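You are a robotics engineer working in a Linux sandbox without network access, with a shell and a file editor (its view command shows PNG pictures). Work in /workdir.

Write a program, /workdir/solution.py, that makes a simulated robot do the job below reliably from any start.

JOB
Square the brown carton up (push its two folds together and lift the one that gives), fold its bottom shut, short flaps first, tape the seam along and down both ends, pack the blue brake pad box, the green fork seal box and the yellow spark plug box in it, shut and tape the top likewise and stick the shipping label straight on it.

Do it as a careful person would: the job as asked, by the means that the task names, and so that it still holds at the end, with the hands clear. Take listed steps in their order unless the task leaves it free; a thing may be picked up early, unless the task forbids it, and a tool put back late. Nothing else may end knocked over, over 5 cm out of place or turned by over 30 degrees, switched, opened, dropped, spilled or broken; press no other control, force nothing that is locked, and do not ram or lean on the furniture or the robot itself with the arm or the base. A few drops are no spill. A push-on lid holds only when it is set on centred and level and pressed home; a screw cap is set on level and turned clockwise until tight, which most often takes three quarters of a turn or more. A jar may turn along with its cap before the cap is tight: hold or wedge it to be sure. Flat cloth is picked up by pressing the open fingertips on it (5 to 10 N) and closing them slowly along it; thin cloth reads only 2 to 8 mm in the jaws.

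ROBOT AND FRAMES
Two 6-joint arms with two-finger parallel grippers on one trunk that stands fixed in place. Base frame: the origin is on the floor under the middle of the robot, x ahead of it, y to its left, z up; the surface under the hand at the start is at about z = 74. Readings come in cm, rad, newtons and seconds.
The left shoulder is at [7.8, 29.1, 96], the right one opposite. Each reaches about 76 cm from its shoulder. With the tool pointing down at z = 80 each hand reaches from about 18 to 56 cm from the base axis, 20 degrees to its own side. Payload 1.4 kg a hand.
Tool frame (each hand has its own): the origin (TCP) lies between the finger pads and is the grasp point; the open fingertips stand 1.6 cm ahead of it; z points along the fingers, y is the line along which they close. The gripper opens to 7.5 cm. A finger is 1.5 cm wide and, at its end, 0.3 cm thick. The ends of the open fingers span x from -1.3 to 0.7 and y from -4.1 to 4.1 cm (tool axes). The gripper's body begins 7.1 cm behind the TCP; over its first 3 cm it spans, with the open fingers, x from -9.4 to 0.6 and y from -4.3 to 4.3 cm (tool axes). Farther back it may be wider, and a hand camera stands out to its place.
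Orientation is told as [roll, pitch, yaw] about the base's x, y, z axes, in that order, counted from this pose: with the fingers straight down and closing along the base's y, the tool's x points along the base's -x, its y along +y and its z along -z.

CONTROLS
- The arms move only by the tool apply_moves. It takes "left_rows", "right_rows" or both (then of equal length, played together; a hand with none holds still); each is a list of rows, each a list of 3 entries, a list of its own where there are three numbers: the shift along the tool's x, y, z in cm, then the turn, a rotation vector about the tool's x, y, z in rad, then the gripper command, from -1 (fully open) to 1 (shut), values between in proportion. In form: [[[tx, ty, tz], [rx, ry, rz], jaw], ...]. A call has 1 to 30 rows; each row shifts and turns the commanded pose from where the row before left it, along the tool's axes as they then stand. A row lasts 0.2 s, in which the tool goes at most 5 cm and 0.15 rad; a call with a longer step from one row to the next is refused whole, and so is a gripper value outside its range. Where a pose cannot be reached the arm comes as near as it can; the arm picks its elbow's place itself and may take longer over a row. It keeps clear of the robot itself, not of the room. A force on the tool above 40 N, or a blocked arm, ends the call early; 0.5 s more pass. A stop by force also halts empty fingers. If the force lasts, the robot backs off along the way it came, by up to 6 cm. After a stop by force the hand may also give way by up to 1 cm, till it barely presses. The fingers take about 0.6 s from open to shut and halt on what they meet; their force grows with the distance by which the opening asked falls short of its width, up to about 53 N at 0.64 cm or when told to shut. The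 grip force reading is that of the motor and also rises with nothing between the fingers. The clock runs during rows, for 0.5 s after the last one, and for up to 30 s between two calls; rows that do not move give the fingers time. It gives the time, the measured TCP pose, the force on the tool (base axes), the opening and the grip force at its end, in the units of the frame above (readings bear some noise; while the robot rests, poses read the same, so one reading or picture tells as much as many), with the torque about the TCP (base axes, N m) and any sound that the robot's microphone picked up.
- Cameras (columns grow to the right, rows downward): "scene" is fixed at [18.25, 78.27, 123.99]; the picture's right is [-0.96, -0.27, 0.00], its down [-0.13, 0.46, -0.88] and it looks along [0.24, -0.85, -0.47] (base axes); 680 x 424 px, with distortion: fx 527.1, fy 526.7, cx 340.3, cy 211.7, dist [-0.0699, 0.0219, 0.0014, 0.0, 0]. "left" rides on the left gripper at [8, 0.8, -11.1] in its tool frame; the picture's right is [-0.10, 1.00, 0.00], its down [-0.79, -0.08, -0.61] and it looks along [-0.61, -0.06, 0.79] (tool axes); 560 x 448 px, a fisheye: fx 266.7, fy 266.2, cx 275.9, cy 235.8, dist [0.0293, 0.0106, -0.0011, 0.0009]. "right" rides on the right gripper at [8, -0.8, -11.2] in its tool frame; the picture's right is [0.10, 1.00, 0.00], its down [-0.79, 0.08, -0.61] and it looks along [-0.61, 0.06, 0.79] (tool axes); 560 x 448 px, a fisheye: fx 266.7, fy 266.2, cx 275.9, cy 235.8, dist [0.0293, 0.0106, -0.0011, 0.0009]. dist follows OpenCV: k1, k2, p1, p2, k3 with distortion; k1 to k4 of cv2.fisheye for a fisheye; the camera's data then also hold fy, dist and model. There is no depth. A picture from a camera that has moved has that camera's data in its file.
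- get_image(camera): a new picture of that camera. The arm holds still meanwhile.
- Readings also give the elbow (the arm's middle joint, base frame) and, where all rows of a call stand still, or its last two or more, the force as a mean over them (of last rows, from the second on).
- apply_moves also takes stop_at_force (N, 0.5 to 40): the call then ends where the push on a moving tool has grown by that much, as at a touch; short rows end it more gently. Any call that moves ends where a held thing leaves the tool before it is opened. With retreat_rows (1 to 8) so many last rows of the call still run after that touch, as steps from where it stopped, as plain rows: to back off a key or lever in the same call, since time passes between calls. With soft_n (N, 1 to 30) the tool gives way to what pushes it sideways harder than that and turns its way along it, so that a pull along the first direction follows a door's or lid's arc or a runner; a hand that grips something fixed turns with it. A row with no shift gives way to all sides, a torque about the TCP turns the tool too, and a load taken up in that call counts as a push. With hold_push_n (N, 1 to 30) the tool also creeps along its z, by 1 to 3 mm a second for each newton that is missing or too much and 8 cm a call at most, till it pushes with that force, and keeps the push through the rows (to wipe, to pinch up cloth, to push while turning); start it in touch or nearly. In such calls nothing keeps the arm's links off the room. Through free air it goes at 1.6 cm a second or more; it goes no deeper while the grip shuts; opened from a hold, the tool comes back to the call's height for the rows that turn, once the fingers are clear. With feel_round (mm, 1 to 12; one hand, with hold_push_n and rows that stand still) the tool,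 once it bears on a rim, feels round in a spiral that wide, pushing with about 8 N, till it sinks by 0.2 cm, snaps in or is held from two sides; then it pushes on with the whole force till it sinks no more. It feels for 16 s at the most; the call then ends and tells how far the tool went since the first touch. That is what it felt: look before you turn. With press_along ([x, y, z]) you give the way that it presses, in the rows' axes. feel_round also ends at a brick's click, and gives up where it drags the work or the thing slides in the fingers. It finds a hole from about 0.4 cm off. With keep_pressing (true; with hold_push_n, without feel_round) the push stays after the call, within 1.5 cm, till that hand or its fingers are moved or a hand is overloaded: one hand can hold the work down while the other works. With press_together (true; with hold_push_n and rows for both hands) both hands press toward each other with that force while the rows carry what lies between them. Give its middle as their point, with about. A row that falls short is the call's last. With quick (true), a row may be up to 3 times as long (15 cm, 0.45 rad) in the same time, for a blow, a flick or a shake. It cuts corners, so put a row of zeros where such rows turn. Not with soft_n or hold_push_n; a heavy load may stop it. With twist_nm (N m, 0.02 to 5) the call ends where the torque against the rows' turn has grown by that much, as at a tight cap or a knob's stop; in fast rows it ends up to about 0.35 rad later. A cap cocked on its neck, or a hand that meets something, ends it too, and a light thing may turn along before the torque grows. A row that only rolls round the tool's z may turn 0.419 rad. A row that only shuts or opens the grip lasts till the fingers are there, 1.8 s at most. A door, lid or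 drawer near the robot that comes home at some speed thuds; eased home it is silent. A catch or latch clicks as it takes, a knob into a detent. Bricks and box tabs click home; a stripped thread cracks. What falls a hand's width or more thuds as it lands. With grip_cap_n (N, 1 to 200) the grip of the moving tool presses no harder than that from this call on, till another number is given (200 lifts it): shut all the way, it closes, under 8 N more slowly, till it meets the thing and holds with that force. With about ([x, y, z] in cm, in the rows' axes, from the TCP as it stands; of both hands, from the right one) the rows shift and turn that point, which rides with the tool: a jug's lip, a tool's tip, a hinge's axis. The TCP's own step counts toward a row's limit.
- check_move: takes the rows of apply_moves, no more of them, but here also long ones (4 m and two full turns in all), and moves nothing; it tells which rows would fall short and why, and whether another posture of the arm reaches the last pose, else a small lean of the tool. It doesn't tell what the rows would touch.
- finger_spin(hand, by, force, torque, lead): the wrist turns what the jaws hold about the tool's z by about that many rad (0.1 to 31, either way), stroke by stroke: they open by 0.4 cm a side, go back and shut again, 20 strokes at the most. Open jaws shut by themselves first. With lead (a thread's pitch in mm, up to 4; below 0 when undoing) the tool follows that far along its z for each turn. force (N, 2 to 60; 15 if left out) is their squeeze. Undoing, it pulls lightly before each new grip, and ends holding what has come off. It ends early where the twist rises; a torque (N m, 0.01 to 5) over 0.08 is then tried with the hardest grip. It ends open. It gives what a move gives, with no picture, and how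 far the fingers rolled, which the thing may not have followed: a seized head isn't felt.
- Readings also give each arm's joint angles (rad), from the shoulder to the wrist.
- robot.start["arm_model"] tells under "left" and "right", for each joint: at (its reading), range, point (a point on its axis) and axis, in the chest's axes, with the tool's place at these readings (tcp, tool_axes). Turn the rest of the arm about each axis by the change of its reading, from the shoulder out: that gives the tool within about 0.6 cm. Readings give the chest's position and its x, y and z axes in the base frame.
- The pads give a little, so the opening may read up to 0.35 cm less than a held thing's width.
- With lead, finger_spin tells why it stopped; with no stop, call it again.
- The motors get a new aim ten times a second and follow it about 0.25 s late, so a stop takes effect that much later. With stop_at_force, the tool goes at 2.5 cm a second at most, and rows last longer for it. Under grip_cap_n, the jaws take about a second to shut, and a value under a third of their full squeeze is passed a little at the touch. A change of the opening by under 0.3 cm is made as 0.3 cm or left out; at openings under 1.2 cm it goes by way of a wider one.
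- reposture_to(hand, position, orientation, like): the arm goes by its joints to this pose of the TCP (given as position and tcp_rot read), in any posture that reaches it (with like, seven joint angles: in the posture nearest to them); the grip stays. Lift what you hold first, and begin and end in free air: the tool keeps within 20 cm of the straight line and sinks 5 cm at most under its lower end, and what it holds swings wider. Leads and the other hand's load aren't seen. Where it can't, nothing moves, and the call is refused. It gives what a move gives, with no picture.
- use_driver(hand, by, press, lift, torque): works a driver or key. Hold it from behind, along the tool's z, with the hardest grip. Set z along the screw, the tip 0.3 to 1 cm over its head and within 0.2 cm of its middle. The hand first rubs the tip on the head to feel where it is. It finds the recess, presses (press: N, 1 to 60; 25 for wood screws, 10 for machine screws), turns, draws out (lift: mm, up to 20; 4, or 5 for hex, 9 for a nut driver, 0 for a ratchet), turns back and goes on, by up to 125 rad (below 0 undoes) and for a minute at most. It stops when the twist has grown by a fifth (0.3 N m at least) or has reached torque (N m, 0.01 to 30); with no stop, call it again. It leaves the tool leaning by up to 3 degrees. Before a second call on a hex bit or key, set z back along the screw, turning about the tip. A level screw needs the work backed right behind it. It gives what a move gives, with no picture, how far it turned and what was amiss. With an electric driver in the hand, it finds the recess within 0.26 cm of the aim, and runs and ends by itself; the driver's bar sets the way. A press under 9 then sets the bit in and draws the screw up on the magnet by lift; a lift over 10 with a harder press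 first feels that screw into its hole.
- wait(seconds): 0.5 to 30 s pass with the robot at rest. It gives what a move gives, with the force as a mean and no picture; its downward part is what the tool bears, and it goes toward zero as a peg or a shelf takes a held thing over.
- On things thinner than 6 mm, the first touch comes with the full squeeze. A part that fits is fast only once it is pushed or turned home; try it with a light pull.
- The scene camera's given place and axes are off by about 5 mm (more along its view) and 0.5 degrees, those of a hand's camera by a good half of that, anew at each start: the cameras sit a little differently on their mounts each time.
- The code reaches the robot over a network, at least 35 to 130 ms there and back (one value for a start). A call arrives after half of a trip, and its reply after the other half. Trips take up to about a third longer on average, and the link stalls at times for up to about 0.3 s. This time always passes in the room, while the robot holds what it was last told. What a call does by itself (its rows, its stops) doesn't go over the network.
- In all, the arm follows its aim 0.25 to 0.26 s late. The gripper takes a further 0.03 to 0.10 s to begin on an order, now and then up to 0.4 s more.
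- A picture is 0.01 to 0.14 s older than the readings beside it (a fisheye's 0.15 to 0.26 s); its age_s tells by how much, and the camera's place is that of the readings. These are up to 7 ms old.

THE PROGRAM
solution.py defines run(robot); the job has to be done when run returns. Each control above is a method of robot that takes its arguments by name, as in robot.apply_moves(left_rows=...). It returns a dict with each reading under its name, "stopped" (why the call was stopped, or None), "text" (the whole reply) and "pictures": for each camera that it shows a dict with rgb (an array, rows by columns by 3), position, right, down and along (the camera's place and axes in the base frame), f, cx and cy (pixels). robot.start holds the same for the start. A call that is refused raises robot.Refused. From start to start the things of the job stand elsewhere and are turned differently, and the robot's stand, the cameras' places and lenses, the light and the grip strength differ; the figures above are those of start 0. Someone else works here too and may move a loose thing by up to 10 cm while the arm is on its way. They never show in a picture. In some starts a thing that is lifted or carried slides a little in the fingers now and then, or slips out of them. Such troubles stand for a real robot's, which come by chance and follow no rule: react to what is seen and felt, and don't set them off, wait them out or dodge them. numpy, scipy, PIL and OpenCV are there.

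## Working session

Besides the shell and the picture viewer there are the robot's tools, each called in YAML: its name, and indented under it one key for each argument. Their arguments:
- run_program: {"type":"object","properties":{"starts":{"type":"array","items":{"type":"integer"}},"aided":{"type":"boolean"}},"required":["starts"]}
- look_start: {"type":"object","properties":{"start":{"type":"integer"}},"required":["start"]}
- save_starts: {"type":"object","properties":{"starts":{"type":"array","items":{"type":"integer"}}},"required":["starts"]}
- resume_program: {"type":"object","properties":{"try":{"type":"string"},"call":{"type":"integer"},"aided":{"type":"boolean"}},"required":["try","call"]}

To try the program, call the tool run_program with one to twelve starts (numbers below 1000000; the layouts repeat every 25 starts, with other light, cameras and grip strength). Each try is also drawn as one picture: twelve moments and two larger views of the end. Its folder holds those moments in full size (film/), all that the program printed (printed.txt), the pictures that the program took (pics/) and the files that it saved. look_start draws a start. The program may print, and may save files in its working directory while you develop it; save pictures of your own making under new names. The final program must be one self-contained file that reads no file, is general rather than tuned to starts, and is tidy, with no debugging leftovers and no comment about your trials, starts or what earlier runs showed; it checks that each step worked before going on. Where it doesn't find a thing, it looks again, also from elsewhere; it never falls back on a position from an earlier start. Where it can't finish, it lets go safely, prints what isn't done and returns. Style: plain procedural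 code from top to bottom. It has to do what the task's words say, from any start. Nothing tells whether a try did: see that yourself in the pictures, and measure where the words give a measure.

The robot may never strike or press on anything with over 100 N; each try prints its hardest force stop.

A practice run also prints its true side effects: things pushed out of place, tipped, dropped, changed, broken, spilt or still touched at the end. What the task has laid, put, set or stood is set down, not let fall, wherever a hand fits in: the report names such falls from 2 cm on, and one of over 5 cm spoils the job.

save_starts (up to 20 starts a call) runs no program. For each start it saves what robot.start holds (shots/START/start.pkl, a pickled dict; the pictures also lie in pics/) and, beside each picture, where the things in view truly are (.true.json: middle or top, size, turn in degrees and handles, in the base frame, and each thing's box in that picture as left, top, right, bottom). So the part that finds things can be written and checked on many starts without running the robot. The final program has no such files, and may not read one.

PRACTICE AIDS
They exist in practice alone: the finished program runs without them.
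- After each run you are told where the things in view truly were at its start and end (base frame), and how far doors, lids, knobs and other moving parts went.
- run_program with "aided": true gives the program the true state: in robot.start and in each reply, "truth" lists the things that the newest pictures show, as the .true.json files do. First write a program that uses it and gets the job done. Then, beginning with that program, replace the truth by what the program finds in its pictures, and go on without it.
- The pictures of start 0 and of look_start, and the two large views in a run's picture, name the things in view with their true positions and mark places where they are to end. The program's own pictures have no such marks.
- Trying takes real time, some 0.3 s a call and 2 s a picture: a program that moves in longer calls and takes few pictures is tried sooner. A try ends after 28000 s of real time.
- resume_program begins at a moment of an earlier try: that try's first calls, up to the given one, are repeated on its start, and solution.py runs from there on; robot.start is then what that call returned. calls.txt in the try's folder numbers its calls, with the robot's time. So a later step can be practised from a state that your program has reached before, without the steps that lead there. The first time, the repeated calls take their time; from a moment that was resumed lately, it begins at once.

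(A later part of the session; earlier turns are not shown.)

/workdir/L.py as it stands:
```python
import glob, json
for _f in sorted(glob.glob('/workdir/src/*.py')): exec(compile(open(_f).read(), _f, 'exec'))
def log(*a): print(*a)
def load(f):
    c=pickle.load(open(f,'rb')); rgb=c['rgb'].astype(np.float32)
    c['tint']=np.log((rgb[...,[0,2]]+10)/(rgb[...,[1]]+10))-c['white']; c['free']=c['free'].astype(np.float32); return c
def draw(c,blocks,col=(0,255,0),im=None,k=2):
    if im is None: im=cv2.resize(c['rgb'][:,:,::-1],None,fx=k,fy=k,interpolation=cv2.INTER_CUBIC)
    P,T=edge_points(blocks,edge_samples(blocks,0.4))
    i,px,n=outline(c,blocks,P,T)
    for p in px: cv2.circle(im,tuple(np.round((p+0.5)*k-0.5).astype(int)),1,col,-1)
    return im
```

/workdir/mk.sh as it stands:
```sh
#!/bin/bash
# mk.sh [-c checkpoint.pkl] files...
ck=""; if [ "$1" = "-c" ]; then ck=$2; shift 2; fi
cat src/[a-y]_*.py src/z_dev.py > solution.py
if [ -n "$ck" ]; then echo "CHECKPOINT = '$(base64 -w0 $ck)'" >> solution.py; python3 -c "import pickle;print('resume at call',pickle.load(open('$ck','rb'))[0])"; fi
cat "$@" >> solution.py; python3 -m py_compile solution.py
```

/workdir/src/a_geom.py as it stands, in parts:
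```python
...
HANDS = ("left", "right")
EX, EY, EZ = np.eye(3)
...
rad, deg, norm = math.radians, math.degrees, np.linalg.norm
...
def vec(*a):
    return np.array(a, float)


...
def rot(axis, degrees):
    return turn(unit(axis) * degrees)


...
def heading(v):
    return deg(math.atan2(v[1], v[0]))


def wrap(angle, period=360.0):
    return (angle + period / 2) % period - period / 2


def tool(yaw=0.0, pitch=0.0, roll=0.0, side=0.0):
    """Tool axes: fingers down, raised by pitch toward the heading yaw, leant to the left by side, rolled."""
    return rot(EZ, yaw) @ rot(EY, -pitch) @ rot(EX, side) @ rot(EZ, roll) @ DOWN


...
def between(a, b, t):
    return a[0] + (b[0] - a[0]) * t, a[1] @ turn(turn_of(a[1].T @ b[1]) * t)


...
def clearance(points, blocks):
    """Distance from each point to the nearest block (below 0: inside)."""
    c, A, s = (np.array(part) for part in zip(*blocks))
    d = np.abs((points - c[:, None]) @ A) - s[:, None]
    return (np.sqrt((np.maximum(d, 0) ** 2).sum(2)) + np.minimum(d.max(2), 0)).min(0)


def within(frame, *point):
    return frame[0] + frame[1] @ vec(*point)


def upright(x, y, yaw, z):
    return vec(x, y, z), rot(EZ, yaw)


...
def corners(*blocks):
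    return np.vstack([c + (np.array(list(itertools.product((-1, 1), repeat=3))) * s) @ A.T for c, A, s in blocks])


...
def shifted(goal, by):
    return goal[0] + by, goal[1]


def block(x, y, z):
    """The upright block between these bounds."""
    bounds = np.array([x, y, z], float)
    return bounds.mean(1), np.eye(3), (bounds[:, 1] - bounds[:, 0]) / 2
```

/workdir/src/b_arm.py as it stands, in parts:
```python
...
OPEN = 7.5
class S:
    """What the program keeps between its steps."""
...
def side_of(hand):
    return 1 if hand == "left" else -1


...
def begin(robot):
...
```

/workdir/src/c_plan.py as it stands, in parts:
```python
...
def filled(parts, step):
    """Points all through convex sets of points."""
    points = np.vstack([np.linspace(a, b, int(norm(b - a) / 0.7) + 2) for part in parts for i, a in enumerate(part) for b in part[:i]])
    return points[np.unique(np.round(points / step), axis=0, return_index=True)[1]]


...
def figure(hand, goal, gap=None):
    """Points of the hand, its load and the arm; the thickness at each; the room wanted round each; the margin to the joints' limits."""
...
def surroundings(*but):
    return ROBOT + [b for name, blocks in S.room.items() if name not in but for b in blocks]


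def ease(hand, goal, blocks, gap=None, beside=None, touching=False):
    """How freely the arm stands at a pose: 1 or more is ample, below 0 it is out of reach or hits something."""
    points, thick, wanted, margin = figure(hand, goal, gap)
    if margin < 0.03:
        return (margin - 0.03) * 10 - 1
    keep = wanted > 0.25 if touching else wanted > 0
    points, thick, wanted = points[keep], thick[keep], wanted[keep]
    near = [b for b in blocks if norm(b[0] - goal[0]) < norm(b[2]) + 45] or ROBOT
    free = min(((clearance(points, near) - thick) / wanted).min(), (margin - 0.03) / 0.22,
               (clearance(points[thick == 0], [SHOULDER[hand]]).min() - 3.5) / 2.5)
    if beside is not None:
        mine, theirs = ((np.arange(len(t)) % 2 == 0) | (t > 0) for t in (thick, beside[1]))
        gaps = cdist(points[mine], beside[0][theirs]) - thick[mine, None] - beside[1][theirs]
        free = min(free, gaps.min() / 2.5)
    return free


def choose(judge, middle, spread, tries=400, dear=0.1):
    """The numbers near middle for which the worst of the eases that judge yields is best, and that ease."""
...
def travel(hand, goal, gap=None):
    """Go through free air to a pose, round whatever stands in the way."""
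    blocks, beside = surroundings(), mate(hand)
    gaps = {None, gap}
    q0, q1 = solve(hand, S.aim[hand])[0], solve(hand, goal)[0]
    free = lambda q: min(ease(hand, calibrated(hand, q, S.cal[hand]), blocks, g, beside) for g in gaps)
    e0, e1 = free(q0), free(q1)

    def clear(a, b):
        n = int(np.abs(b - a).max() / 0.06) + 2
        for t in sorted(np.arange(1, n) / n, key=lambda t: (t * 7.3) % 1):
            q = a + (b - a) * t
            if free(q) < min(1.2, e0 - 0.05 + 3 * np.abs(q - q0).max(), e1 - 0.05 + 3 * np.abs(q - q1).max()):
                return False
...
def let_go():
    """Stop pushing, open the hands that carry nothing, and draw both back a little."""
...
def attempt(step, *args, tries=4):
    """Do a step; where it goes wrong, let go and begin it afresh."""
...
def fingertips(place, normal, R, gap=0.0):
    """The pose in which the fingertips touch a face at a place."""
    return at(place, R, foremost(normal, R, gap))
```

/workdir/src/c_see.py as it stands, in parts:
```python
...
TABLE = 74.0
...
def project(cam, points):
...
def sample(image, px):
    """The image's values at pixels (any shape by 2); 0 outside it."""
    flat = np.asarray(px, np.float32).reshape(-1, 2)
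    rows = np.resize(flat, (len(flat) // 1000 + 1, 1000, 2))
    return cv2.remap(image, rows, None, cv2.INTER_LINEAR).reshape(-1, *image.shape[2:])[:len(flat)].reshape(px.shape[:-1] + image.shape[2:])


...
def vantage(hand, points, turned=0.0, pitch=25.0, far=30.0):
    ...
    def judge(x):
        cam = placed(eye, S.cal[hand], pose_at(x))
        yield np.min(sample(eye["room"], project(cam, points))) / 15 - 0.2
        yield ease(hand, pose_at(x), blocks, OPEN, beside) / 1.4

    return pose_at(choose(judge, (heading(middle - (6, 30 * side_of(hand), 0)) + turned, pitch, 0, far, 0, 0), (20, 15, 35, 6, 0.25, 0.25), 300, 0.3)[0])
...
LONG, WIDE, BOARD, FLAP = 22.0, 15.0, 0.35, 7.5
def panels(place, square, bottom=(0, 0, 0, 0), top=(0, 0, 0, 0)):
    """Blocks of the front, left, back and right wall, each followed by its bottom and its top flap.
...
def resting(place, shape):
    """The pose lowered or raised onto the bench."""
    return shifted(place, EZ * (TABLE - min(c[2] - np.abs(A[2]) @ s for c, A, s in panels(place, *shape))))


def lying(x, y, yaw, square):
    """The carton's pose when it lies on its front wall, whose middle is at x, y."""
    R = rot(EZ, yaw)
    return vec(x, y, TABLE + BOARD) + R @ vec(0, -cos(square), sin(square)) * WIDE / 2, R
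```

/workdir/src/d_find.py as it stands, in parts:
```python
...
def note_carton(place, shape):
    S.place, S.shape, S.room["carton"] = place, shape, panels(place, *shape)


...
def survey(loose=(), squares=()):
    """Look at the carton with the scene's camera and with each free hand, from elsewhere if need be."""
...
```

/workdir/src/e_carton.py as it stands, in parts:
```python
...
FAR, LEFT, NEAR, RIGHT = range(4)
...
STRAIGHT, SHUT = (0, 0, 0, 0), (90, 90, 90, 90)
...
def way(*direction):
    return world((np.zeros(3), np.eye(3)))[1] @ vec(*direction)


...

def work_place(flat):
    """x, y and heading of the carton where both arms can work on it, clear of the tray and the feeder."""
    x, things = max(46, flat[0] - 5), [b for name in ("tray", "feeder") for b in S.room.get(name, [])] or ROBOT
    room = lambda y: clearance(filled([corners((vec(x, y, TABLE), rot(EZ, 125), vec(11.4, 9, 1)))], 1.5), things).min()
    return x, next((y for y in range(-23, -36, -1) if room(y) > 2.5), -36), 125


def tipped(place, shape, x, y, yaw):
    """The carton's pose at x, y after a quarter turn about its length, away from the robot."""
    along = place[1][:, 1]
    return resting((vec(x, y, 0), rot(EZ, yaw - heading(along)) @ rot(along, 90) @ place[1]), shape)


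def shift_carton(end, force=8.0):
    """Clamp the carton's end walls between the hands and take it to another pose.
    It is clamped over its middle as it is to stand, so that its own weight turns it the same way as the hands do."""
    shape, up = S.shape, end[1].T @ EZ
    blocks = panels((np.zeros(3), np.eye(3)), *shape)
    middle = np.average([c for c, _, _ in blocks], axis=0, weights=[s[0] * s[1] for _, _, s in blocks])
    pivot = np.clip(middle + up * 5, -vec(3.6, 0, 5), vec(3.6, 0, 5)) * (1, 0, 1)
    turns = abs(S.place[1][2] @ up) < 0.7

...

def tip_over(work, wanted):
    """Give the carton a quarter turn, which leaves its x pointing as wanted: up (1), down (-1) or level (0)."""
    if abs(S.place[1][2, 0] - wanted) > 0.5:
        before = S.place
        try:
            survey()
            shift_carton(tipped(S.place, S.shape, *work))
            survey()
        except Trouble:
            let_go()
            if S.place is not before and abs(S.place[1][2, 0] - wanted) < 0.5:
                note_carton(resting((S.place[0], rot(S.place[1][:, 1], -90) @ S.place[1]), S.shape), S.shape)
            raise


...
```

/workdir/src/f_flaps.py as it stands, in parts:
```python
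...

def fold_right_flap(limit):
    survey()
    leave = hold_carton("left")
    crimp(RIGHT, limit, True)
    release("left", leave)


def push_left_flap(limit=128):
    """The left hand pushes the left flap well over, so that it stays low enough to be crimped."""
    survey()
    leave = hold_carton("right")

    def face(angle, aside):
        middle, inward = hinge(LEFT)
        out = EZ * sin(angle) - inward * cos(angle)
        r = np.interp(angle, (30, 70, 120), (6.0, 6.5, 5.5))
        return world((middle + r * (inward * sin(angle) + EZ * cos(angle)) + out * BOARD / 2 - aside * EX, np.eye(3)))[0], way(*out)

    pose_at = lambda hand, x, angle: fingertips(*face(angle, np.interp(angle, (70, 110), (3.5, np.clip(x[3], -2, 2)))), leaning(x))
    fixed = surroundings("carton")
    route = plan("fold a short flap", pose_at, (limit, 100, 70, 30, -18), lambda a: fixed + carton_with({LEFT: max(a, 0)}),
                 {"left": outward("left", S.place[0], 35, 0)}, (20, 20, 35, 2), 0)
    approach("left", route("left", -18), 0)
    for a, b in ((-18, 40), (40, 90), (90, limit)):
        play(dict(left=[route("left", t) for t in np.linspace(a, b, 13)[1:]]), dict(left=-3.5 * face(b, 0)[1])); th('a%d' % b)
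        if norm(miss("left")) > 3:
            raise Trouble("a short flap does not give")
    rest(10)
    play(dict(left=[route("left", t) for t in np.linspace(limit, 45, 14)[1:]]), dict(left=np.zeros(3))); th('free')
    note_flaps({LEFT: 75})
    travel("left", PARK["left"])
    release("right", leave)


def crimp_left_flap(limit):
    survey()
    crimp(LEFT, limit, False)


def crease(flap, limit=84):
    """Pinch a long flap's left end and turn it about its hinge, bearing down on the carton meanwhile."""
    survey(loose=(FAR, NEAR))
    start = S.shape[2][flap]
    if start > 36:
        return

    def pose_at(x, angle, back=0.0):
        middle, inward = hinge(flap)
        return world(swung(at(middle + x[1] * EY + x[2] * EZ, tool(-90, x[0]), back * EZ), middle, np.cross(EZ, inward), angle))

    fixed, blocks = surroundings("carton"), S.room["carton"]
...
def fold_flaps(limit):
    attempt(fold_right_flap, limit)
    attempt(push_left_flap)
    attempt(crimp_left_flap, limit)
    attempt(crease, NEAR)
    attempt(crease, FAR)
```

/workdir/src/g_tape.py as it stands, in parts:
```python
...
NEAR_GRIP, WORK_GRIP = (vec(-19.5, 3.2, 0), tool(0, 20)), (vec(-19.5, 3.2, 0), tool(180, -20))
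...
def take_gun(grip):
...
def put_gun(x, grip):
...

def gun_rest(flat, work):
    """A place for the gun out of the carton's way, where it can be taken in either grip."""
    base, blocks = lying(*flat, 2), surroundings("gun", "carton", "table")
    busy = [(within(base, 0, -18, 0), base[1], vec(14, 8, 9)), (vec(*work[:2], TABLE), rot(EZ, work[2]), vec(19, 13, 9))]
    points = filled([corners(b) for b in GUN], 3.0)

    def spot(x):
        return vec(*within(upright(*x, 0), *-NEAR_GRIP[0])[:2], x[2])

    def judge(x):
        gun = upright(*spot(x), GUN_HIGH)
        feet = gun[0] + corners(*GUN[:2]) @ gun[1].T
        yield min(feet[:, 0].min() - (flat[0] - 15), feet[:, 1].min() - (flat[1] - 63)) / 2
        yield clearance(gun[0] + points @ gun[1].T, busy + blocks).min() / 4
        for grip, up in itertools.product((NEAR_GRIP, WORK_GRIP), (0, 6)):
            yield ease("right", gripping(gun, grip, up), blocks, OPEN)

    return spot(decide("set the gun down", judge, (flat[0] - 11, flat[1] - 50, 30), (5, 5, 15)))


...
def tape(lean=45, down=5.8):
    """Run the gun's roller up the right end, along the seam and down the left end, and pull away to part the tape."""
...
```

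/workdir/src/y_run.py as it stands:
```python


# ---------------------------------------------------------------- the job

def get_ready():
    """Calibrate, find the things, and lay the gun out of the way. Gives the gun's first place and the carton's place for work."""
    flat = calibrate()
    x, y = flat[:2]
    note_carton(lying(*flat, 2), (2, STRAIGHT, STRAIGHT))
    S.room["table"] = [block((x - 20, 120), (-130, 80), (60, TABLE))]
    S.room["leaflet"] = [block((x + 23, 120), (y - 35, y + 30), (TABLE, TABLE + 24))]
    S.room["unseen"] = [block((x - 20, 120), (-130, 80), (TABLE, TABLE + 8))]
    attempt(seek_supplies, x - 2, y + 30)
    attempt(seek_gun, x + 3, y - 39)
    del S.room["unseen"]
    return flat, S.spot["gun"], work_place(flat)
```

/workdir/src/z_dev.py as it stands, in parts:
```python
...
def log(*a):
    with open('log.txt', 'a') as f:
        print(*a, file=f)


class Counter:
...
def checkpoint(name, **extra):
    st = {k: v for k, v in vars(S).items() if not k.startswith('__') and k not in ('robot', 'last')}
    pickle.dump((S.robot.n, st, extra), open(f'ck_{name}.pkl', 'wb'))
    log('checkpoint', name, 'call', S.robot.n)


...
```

```bash
cd /workdir; python3 - <<'EOF'
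import re
p='src/c_plan.py'; s=open(p).read()
s=s.replace('''def ease(hand, goal, blocks, gap=None, beside=None, touching=False):
    """How freely the arm stands at a pose: 1 or more is ample, below 0 it is out of reach or hits something."""
    points, thick, wanted, margin = figure(hand, goal, gap)
    if margin < 0.03:
''','''def ease(hand, goal, blocks, gap=None, beside=None, touching=False, passing=False):
    """How freely the arm stands at a pose: 1 or more is ample, below 0 it is out of reach or hits something.
    Where it is touching, the fingertips do not count; where it is only passing, the joints' limits do not."""
    points, thick, wanted, margin = figure(hand, goal, gap)
    if passing:
        margin = 1.0
    if margin < 0.03:
''')
s=s.replace("blocks, g, beside) for g in gaps)","blocks, g, beside, passing=True) for g in gaps)")
open(p,'w').write(s)
p='src/c_see.py'; s=open(p).read()
s=s.replace('''        yield np.min(sample(eye["room"], project(cam, points))) / 15 - 0.2
        yield ease(hand, pose_at(x), blocks, OPEN, beside) / 1.4
''','''        yield 4 * np.mean(np.clip(sample(eye["room"], project(cam, points)) / 15, 0, 1)) - 3
        yield 4 * ease(hand, pose_at(x), blocks, OPEN, beside) - 4.6
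''')
open(p,'w').write(s)
EOF
cat > /tmp/m1.py <<'EOF'
exec(open('/workdir/L.py').read())
import types
r=types.SimpleNamespace(start=pickle.load(open('/workdir/shots/1/start.pkl','rb')))
begin(r)
S.room["table"] = [block((28, 120), (-130, 80), (60, TABLE))]
shape=(86,STRAIGHT,STRAIGHT)
def test(start,end):
    up=end[1].T@EZ
    blocks = panels((np.zeros(3), np.eye(3)), *shape)
    middle = np.average([c for c, _, _ in blocks], axis=0, weights=[s[0] * s[1] for _, _, s in blocks])
    pivot = np.clip(middle + up * 5, -vec(3.6, 0, 5), vec(3.6, 0, 5)) * (1, 0, 1)
    turns = abs(start[1][2] @ up) < 0.7
    places, share = [start] + [shifted(resting(between(start, end, t), shape), EZ) for t in np.linspace(0, 1, 21)] + [end], np.r_[0, np.linspace(0, 1, 21), 1]
    normal = lambda hand, k: places[k][1][:, 1] * side_of(hand)
    def pose_at(hand, x, k, off=0.0):
        s, n = side_of(hand), normal(hand, k)
        R = tool(heading(s * n) - 90, x[0] + (x[1] - x[0]) * share[k], x[2], -s * x[3])
        return fingertips(within(places[k], *pivot) + n * (LONG / 2 + BOARD + off - pivot[2] / math.tan(rad(shape[0])) * s), n, R, OPEN)
    fixed=surroundings('carton'); out=[]
    for hand in HANDS:
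        def judge(x):
            yield (x[0] - x[1]) / 60 if turns else 2 - abs(x[0] - x[1]) / 8
            for k, off in ((-1, 3), (0, 3), (-1, 0), (0, 0), (11, 0), (5, 0), (17, 0)):
                yield ease(hand, pose_at(hand, x, k, off), fixed + panels(places[k], *shape), OPEN, touching=True)
        x,w=choose(judge,(70, -10, 0, 25) if turns else (35, 35, 0, 25), (15, 20, 15, 10))
        out.append(f'{w:.2f} {x.round()}')
    return out
for x0,y0 in ((48,-12),(53,-27),(43,-7)):
  start=lying(x0,y0,0,86)
  for e in ((46,-23,90),(46,-18,90),(43,-20,100),(46,-23,100),(43,-20,110),(42,-23,125)):
    print(x0,y0,e,test(start,tipped(start,shape,*e)))
st=tipped(lying(48,-12,0,86),shape,46,-23,95); en=tipped(lying(48,-12,0,86),shape,46,-23,125)
print('level',test(st,en))
for w in ((46,-23),(48,-23),(46,-30),(48,-34)):
  en=tipped(lying(48,-12,0,86),shape,*w,125); print(w,'level',test(st,en),'tip from',test(en,tipped(en,shape,45,-23,95)))
EOF
OMP_NUM_THREADS=1 python3 /tmp/m1.py
```

```text
48 -12 (46, -23, 90) ['1.00 [62.  0. 17. 32.]', '0.91 [65. 10. -5. 25.]']
48 -12 (46, -18, 90) ['1.00 [64.  3. -0. 25.]', '0.98 [ 64.   5. -10.  26.]']
48 -12 (43, -20, 100) ['1.00 [ 64. -11.   0.  25.]', '0.89 [65. 12. -4. 25.]']
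48 -12 (46, -23, 100) ['1.00 [64. -4.  0. 26.]', '0.86 [ 67.  15. -36.  22.]']
48 -12 (43, -20, 110) ['1.00 [ 64. -10.   0.  26.]', '0.78 [66. 19. -4. 24.]']
48 -12 (42, -23, 125) ['1.00 [ 62. -10.   0.  29.]', '0.55 [68. 35. -4. 22.]']
53 -27 (46, -23, 90) ['1.00 [62.  0. 17. 32.]', '0.91 [65. 10. -5. 25.]']
53 -27 (46, -18, 90) ['1.00 [64.  3. -0. 25.]', '0.98 [ 64.   5. -10.  26.]']
53 -27 (43, -20, 100) ['1.00 [ 64. -11.   0.  25.]', '0.89 [65. 12. -4. 25.]']
53 -27 (46, -23, 100) ['1.00 [64. -4.  0. 26.]', '0.86 [ 67.  15. -36.  22.]']
53 -27 (43, -20, 110) ['1.00 [ 64. -10.   0.  26.]', '0.78 [66. 19. -4. 24.]']
53 -27 (42, -23, 125) ['1.00 [ 62. -10.   0.  29.]', '0.55 [68. 35. -4. 22.]']
43 -7 (46, -23, 90) ['0.99 [62.  3. 12. 31.]', '0.88 [64. 11. -6. 28.]']
43 -7 (46, -18, 90) ['1.00 [64.  3.  0. 25.]', '0.95 [ 63.   6. -12.  28.]']
43 -7 (43, -20, 100) ['1.00 [ 64. -11.   0.  25.]', '0.86 [64. 13. -9. 27.]']
43 -7 (46, -23, 100) ['1.00 [63. -6. -2. 28.]', '0.77 [ 64.  17. -17.  25.]']
43 -7 (43, -20, 110) ['1.00 [ 64. -10.   0.  26.]', '0.74 [65. 20. -5. 25.]']
43 -7 (42, -23, 125) ['1.00 [ 62. -10.   0.  29.]', '0.53 [67. 35. -4. 22.]']
level ['1.00 [35. 35. -0. 26.]', '1.00 [46. 53. -3. 21.]']
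(46, -23) level ['1.00 [35. 35. -0. 26.]', '1.00 [46. 53. -3. 21.]'] tip from ['1.00 [70. -6. -0. 28.]', '1.00 [72.  8. -7. 24.]']
(48, -23) level ['1.00 [35. 35. -0. 26.]', '1.00 [53. 60. -2. 22.]'] tip from ['1.00 [70. -6. -0. 28.]', '1.00 [71.  8. -8. 24.]']
(46, -30) level ['1.00 [35. 35. -0. 26.]', '0.88 [ 70.  74. -23.  18.]'] tip from ['1.00 [70. -6. -0. 28.]', '0.92 [ 72.  14. -16.  18.]']
(48, -34) level ['1.00 [35. 35.  1. 30.]', '-0.15 [53. 52.  8.  2.]'] tip from ['1.00 [ 71. -10.   0.  31.]', '0.42 [ 79.   6. -17.  13.]']
```

```bash
cd /workdir; python3 - <<'EOF'
p='src/e_carton.py'; s=open(p).read()
a=s.index('def work_place(flat):'); b=s.index('def shift_carton')
s=s[:a]+'''def free_place(x, y, yaw, deep):
    """x, y and heading of the carton at a place or to its right, clear of the tray and the feeder."""
    things = S.room["tray"] + S.room["feeder"]
    room = lambda y: clearance(filled([corners((vec(x, y, TABLE), rot(EZ, yaw), vec(11.4, deep / 2, 1)))], 1.5), things).min()
    return vec(x, next((y - d for d in range(14) if room(y - d) > 2.5), y - 14), yaw)


def stood(spot, tipped=0):
    """The carton's pose at x, y and heading, tipped by an angle about its length, away from the robot."""
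    along = S.place[1][:, 1]
    return resting((vec(*spot[:2], 0), rot(EZ, spot[2] - heading(along)) @ rot(along, tipped) @ S.place[1]), S.shape)


'''+s[b:]
a=s.index('def tip_over')
s=s[:a]+'''def tip_over(wanted):
    """Give the carton a quarter turn, which leaves its x pointing as wanted: up (1), down (-1) or level (0)."""
    if abs(S.place[1][2, 0] - wanted) > 0.5:
        before = S.place
        try:
            survey()
            shift_carton(stood(S.spot["turning"], 90))
            survey()
        except Trouble:
            let_go()
            if S.place is not before and abs(S.place[1][2, 0] - wanted) < 0.5:
                note_carton(resting((S.place[0], rot(S.place[1][:, 1], -90) @ S.place[1]), S.shape), S.shape)
            raise


def stand_up():
    """Turn the lying carton onto the end that points away from the robot; from then on its x points up."""
    attempt(tip_over, -1)
    note_carton((S.place[0], S.place[1] @ rot(EY, 180)), (180 - S.shape[0], S.shape[2], S.shape[1]))


def to_work(loose=()):
    """Look at the standing carton, and take it to its place for work if it is not there."""
    survey(loose)
    work = S.spot["work"]
    if norm(S.place[0][:2] - work[:2]) > 3 or abs(wrap(heading(S.place[1][:, 1]) - work[2])) > 9:
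        shift_carton(stood(work))
        survey(loose)
'''
open(p,'w').write(s)
p='src/f_flaps.py'; s=open(p).read()
s=s.replace('''def fold_right_flap(limit):
    survey()''','''def fold_right_flap(limit):
    to_work()''').replace('''crimped."""
    survey()''','''crimped."""
    to_work()''').replace('''def crimp_left_flap(limit):
    survey()''','''def crimp_left_flap(limit):
    to_work()''').replace('''meanwhile."""
    survey(loose=(FAR, NEAR))''','''meanwhile."""
    to_work((FAR, NEAR))''')
open(p,'w').write(s)
p='src/g_tape.py'; s=open(p).read()
s=s.replace('''    survey(loose=(FAR, NEAR))
    take_gun(WORK_GRIP)''','''    if not S.thing["right"]:
        to_work((FAR, NEAR))
    take_gun(WORK_GRIP)''')
s=s.replace('def gun_rest(flat, work):','def gun_rest(flat):')
s=s.replace('''    busy = [(within(base, 0, -18, 0), base[1], vec(14, 8, 9)), (vec(*work[:2], TABLE), rot(EZ, work[2]), vec(19, 13, 9))]
''','''    busy = [(within(base, 0, -18, 0), base[1], vec(14, 8, 9))] + [(*upright(*S.spot[k], TABLE), vec(17, 13, 9)) for k in ("work", "turning")]
''')
open(p,'w').write(s)
p='src/y_run.py'; s=open(p).read()
s=s.replace('''    return flat, S.spot["gun"], work_place(flat)''','''    S.spot["work"], S.spot["turning"] = free_place(max(46, x - 5), -23, 125, 18), free_place(max(44, x - 7), -18, 92, 25)
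    S.spot["home"], S.spot["rest"] = S.spot["gun"], gun_rest(flat)''').replace('''"""Calibrate, find the things, and lay the gun out of the way. Gives the gun's first place and the carton's place for work."""''','''"""Calibrate, find the things, and choose places for the carton and the gun."""''')
open(p,'w').write(s)
EOF
cat > dev/p1.py <<'EOF'

def run(robot):
    begin(Counter(robot))
    get_ready(); log('spots', *[f'{k} {S.spot[k].round()}' for k in ('work', 'turning', 'home', 'rest')])
    attempt(move_gun, S.spot["rest"])
    checkpoint('ready')
    attempt(square_up, tries=2)
    checkpoint('square')
    stand_up()
    checkpoint('stand')
    fold_flaps(152)
    checkpoint('folded')
    tape()
    put_gun(S.spot["rest"], WORK_GRIP)
    checkpoint('taped')
EOF
./mk.sh dev/p1.py;  OMP_NUM_THREADS=1 python3 dry.py 1; cat /tmp/dry/log.txt
```

```text
1 dry ok 198 calls 434 s cpu 14 LOW: []
== seek_supplies 46.0 18.0
== seek_gun 51.0 -51.0
decide set the gun down [ 37.05 -63.34  28.63] 1.0
spots work [ 46. -23. 125.] turning [ 44. -18.  92.] home [ 65. -56.  -8.] rest [ 56. -57.  29.]
== move_gun
gun again [0. 0. 0.] 1.0
checkpoint ready call 17
== square_up
decide hold the left fold [15.] 1.0
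decide lift the right fold [8.] 1.0
checkpoint square call 49
== tip_over -1
decide clamp the carton [63.18 -8.15 -0.18 27.37] 1.0
decide clamp the carton [ 63.86   4.86 -11.1   25.62] 0.98
checkpoint stand call 66
== fold_right_flap 152
decide clamp the carton [34.86 34.88 -0.27 26.47] 1.0
decide clamp the carton [46.33 52.62 -3.25 21.19] 1.0
decide hold the carton [47.54  7.22] 1.0
decide fold a short flap [18.88 -2.55  2.04] 0.68
== push_left_flap
decide hold the carton [21.76  7.  ] 1.0
plan fold a short flap 0.82 -18:[[-53, -14, -32, 1]] 30:[[-53, -14, -32, 1]] 70:[[-53, -14, -32, 1]] 100:[[-38, -20, -42, 0]] 128:[[-36, -19, -62, 0]]
== crimp_left_flap 152
decide fold a short flap [ 6.37 11.67  3.72] 1.0
== crease 2
decide crease a long flap [75.   9.3  5.5] 1.0
== crease 0
decide crease a long flap [79.96  9.3   5.38] 1.0
checkpoint folded call 159
gun again [0. 0. 0.] 1.0
decide press the flaps shut [47.71] 1.0
decide steady the carton [-62.91  -4.43 -43.3    4.81   4.38] 1.0
roll -13.5 -5.8 0 [0. 0. 0.] [-0.  0.  0.] [48.0, -12.0, 74.2]
roll -12.5 -5.8 0 [0. 0. 0.] [-0.  0.  0.] [48.0, -12.0, 74.2]
roll -12.5 -1.2 0 [0. 0. 0.] [-0.  0.  0.] [48.0, -12.0, 74.2]
roll -13.0 -1.2 0 [0. 0. 0.] [-0.  0.  0.] [48.0, -12.0, 74.2]
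roll -13.0 1.75 0 [0. 0. 0.] [-0.  0.  0.] [48.0, -12.0, 74.2]
roll -10.3 1.75 0 [0. 0. 0.] [-0.  0.  0.] [48.0, -12.0, 74.2]
roll -10.3 1.15 0 [0. 0. 0.] [-0.  0.  0.] [48.0, -12.0, 74.2]
roll -3 1.15 0 [0. 0. 0.] [-0.  0.  0.] [48.0, -12.0, 74.2]
roll 10.3 1.15 45 [0. 0. 0.] [-0.  0.  0.] [48.0, -12.0, 74.2]
checkpoint top call 187
roll 10.3 1.75 45 [0. 0. 0.] [-0.  0.  0.] [48.0, -12.0, 74.2]
roll 13.1 1.75 45 [0. 0. 0.] [-0.  0.  0.] [48.0, -12.0, 74.2]
roll 13.1 -1.0 45 [0. 0. 0.] [-0.  0.  0.] [48.0, -12.0, 74.2]
roll 12.5 -1.0 45 [0. 0. 0.] [-0.  0.  0.] [48.0, -12.0, 74.2]
roll 12.5 -5.8 45 [0. 0. 0.] [-0.  0.  0.] [48.0, -12.0, 74.2]
roll 14.0 -5.8 45 [0. 0. 0.] [-0.  0.  0.] [48.0, -12.0, 74.2]
roll 23.5 -2.8 45 [0. 0. 0.] [-0.  0.  0.] [48.0, -12.0, 74.2]
checkpoint taped call 204
```

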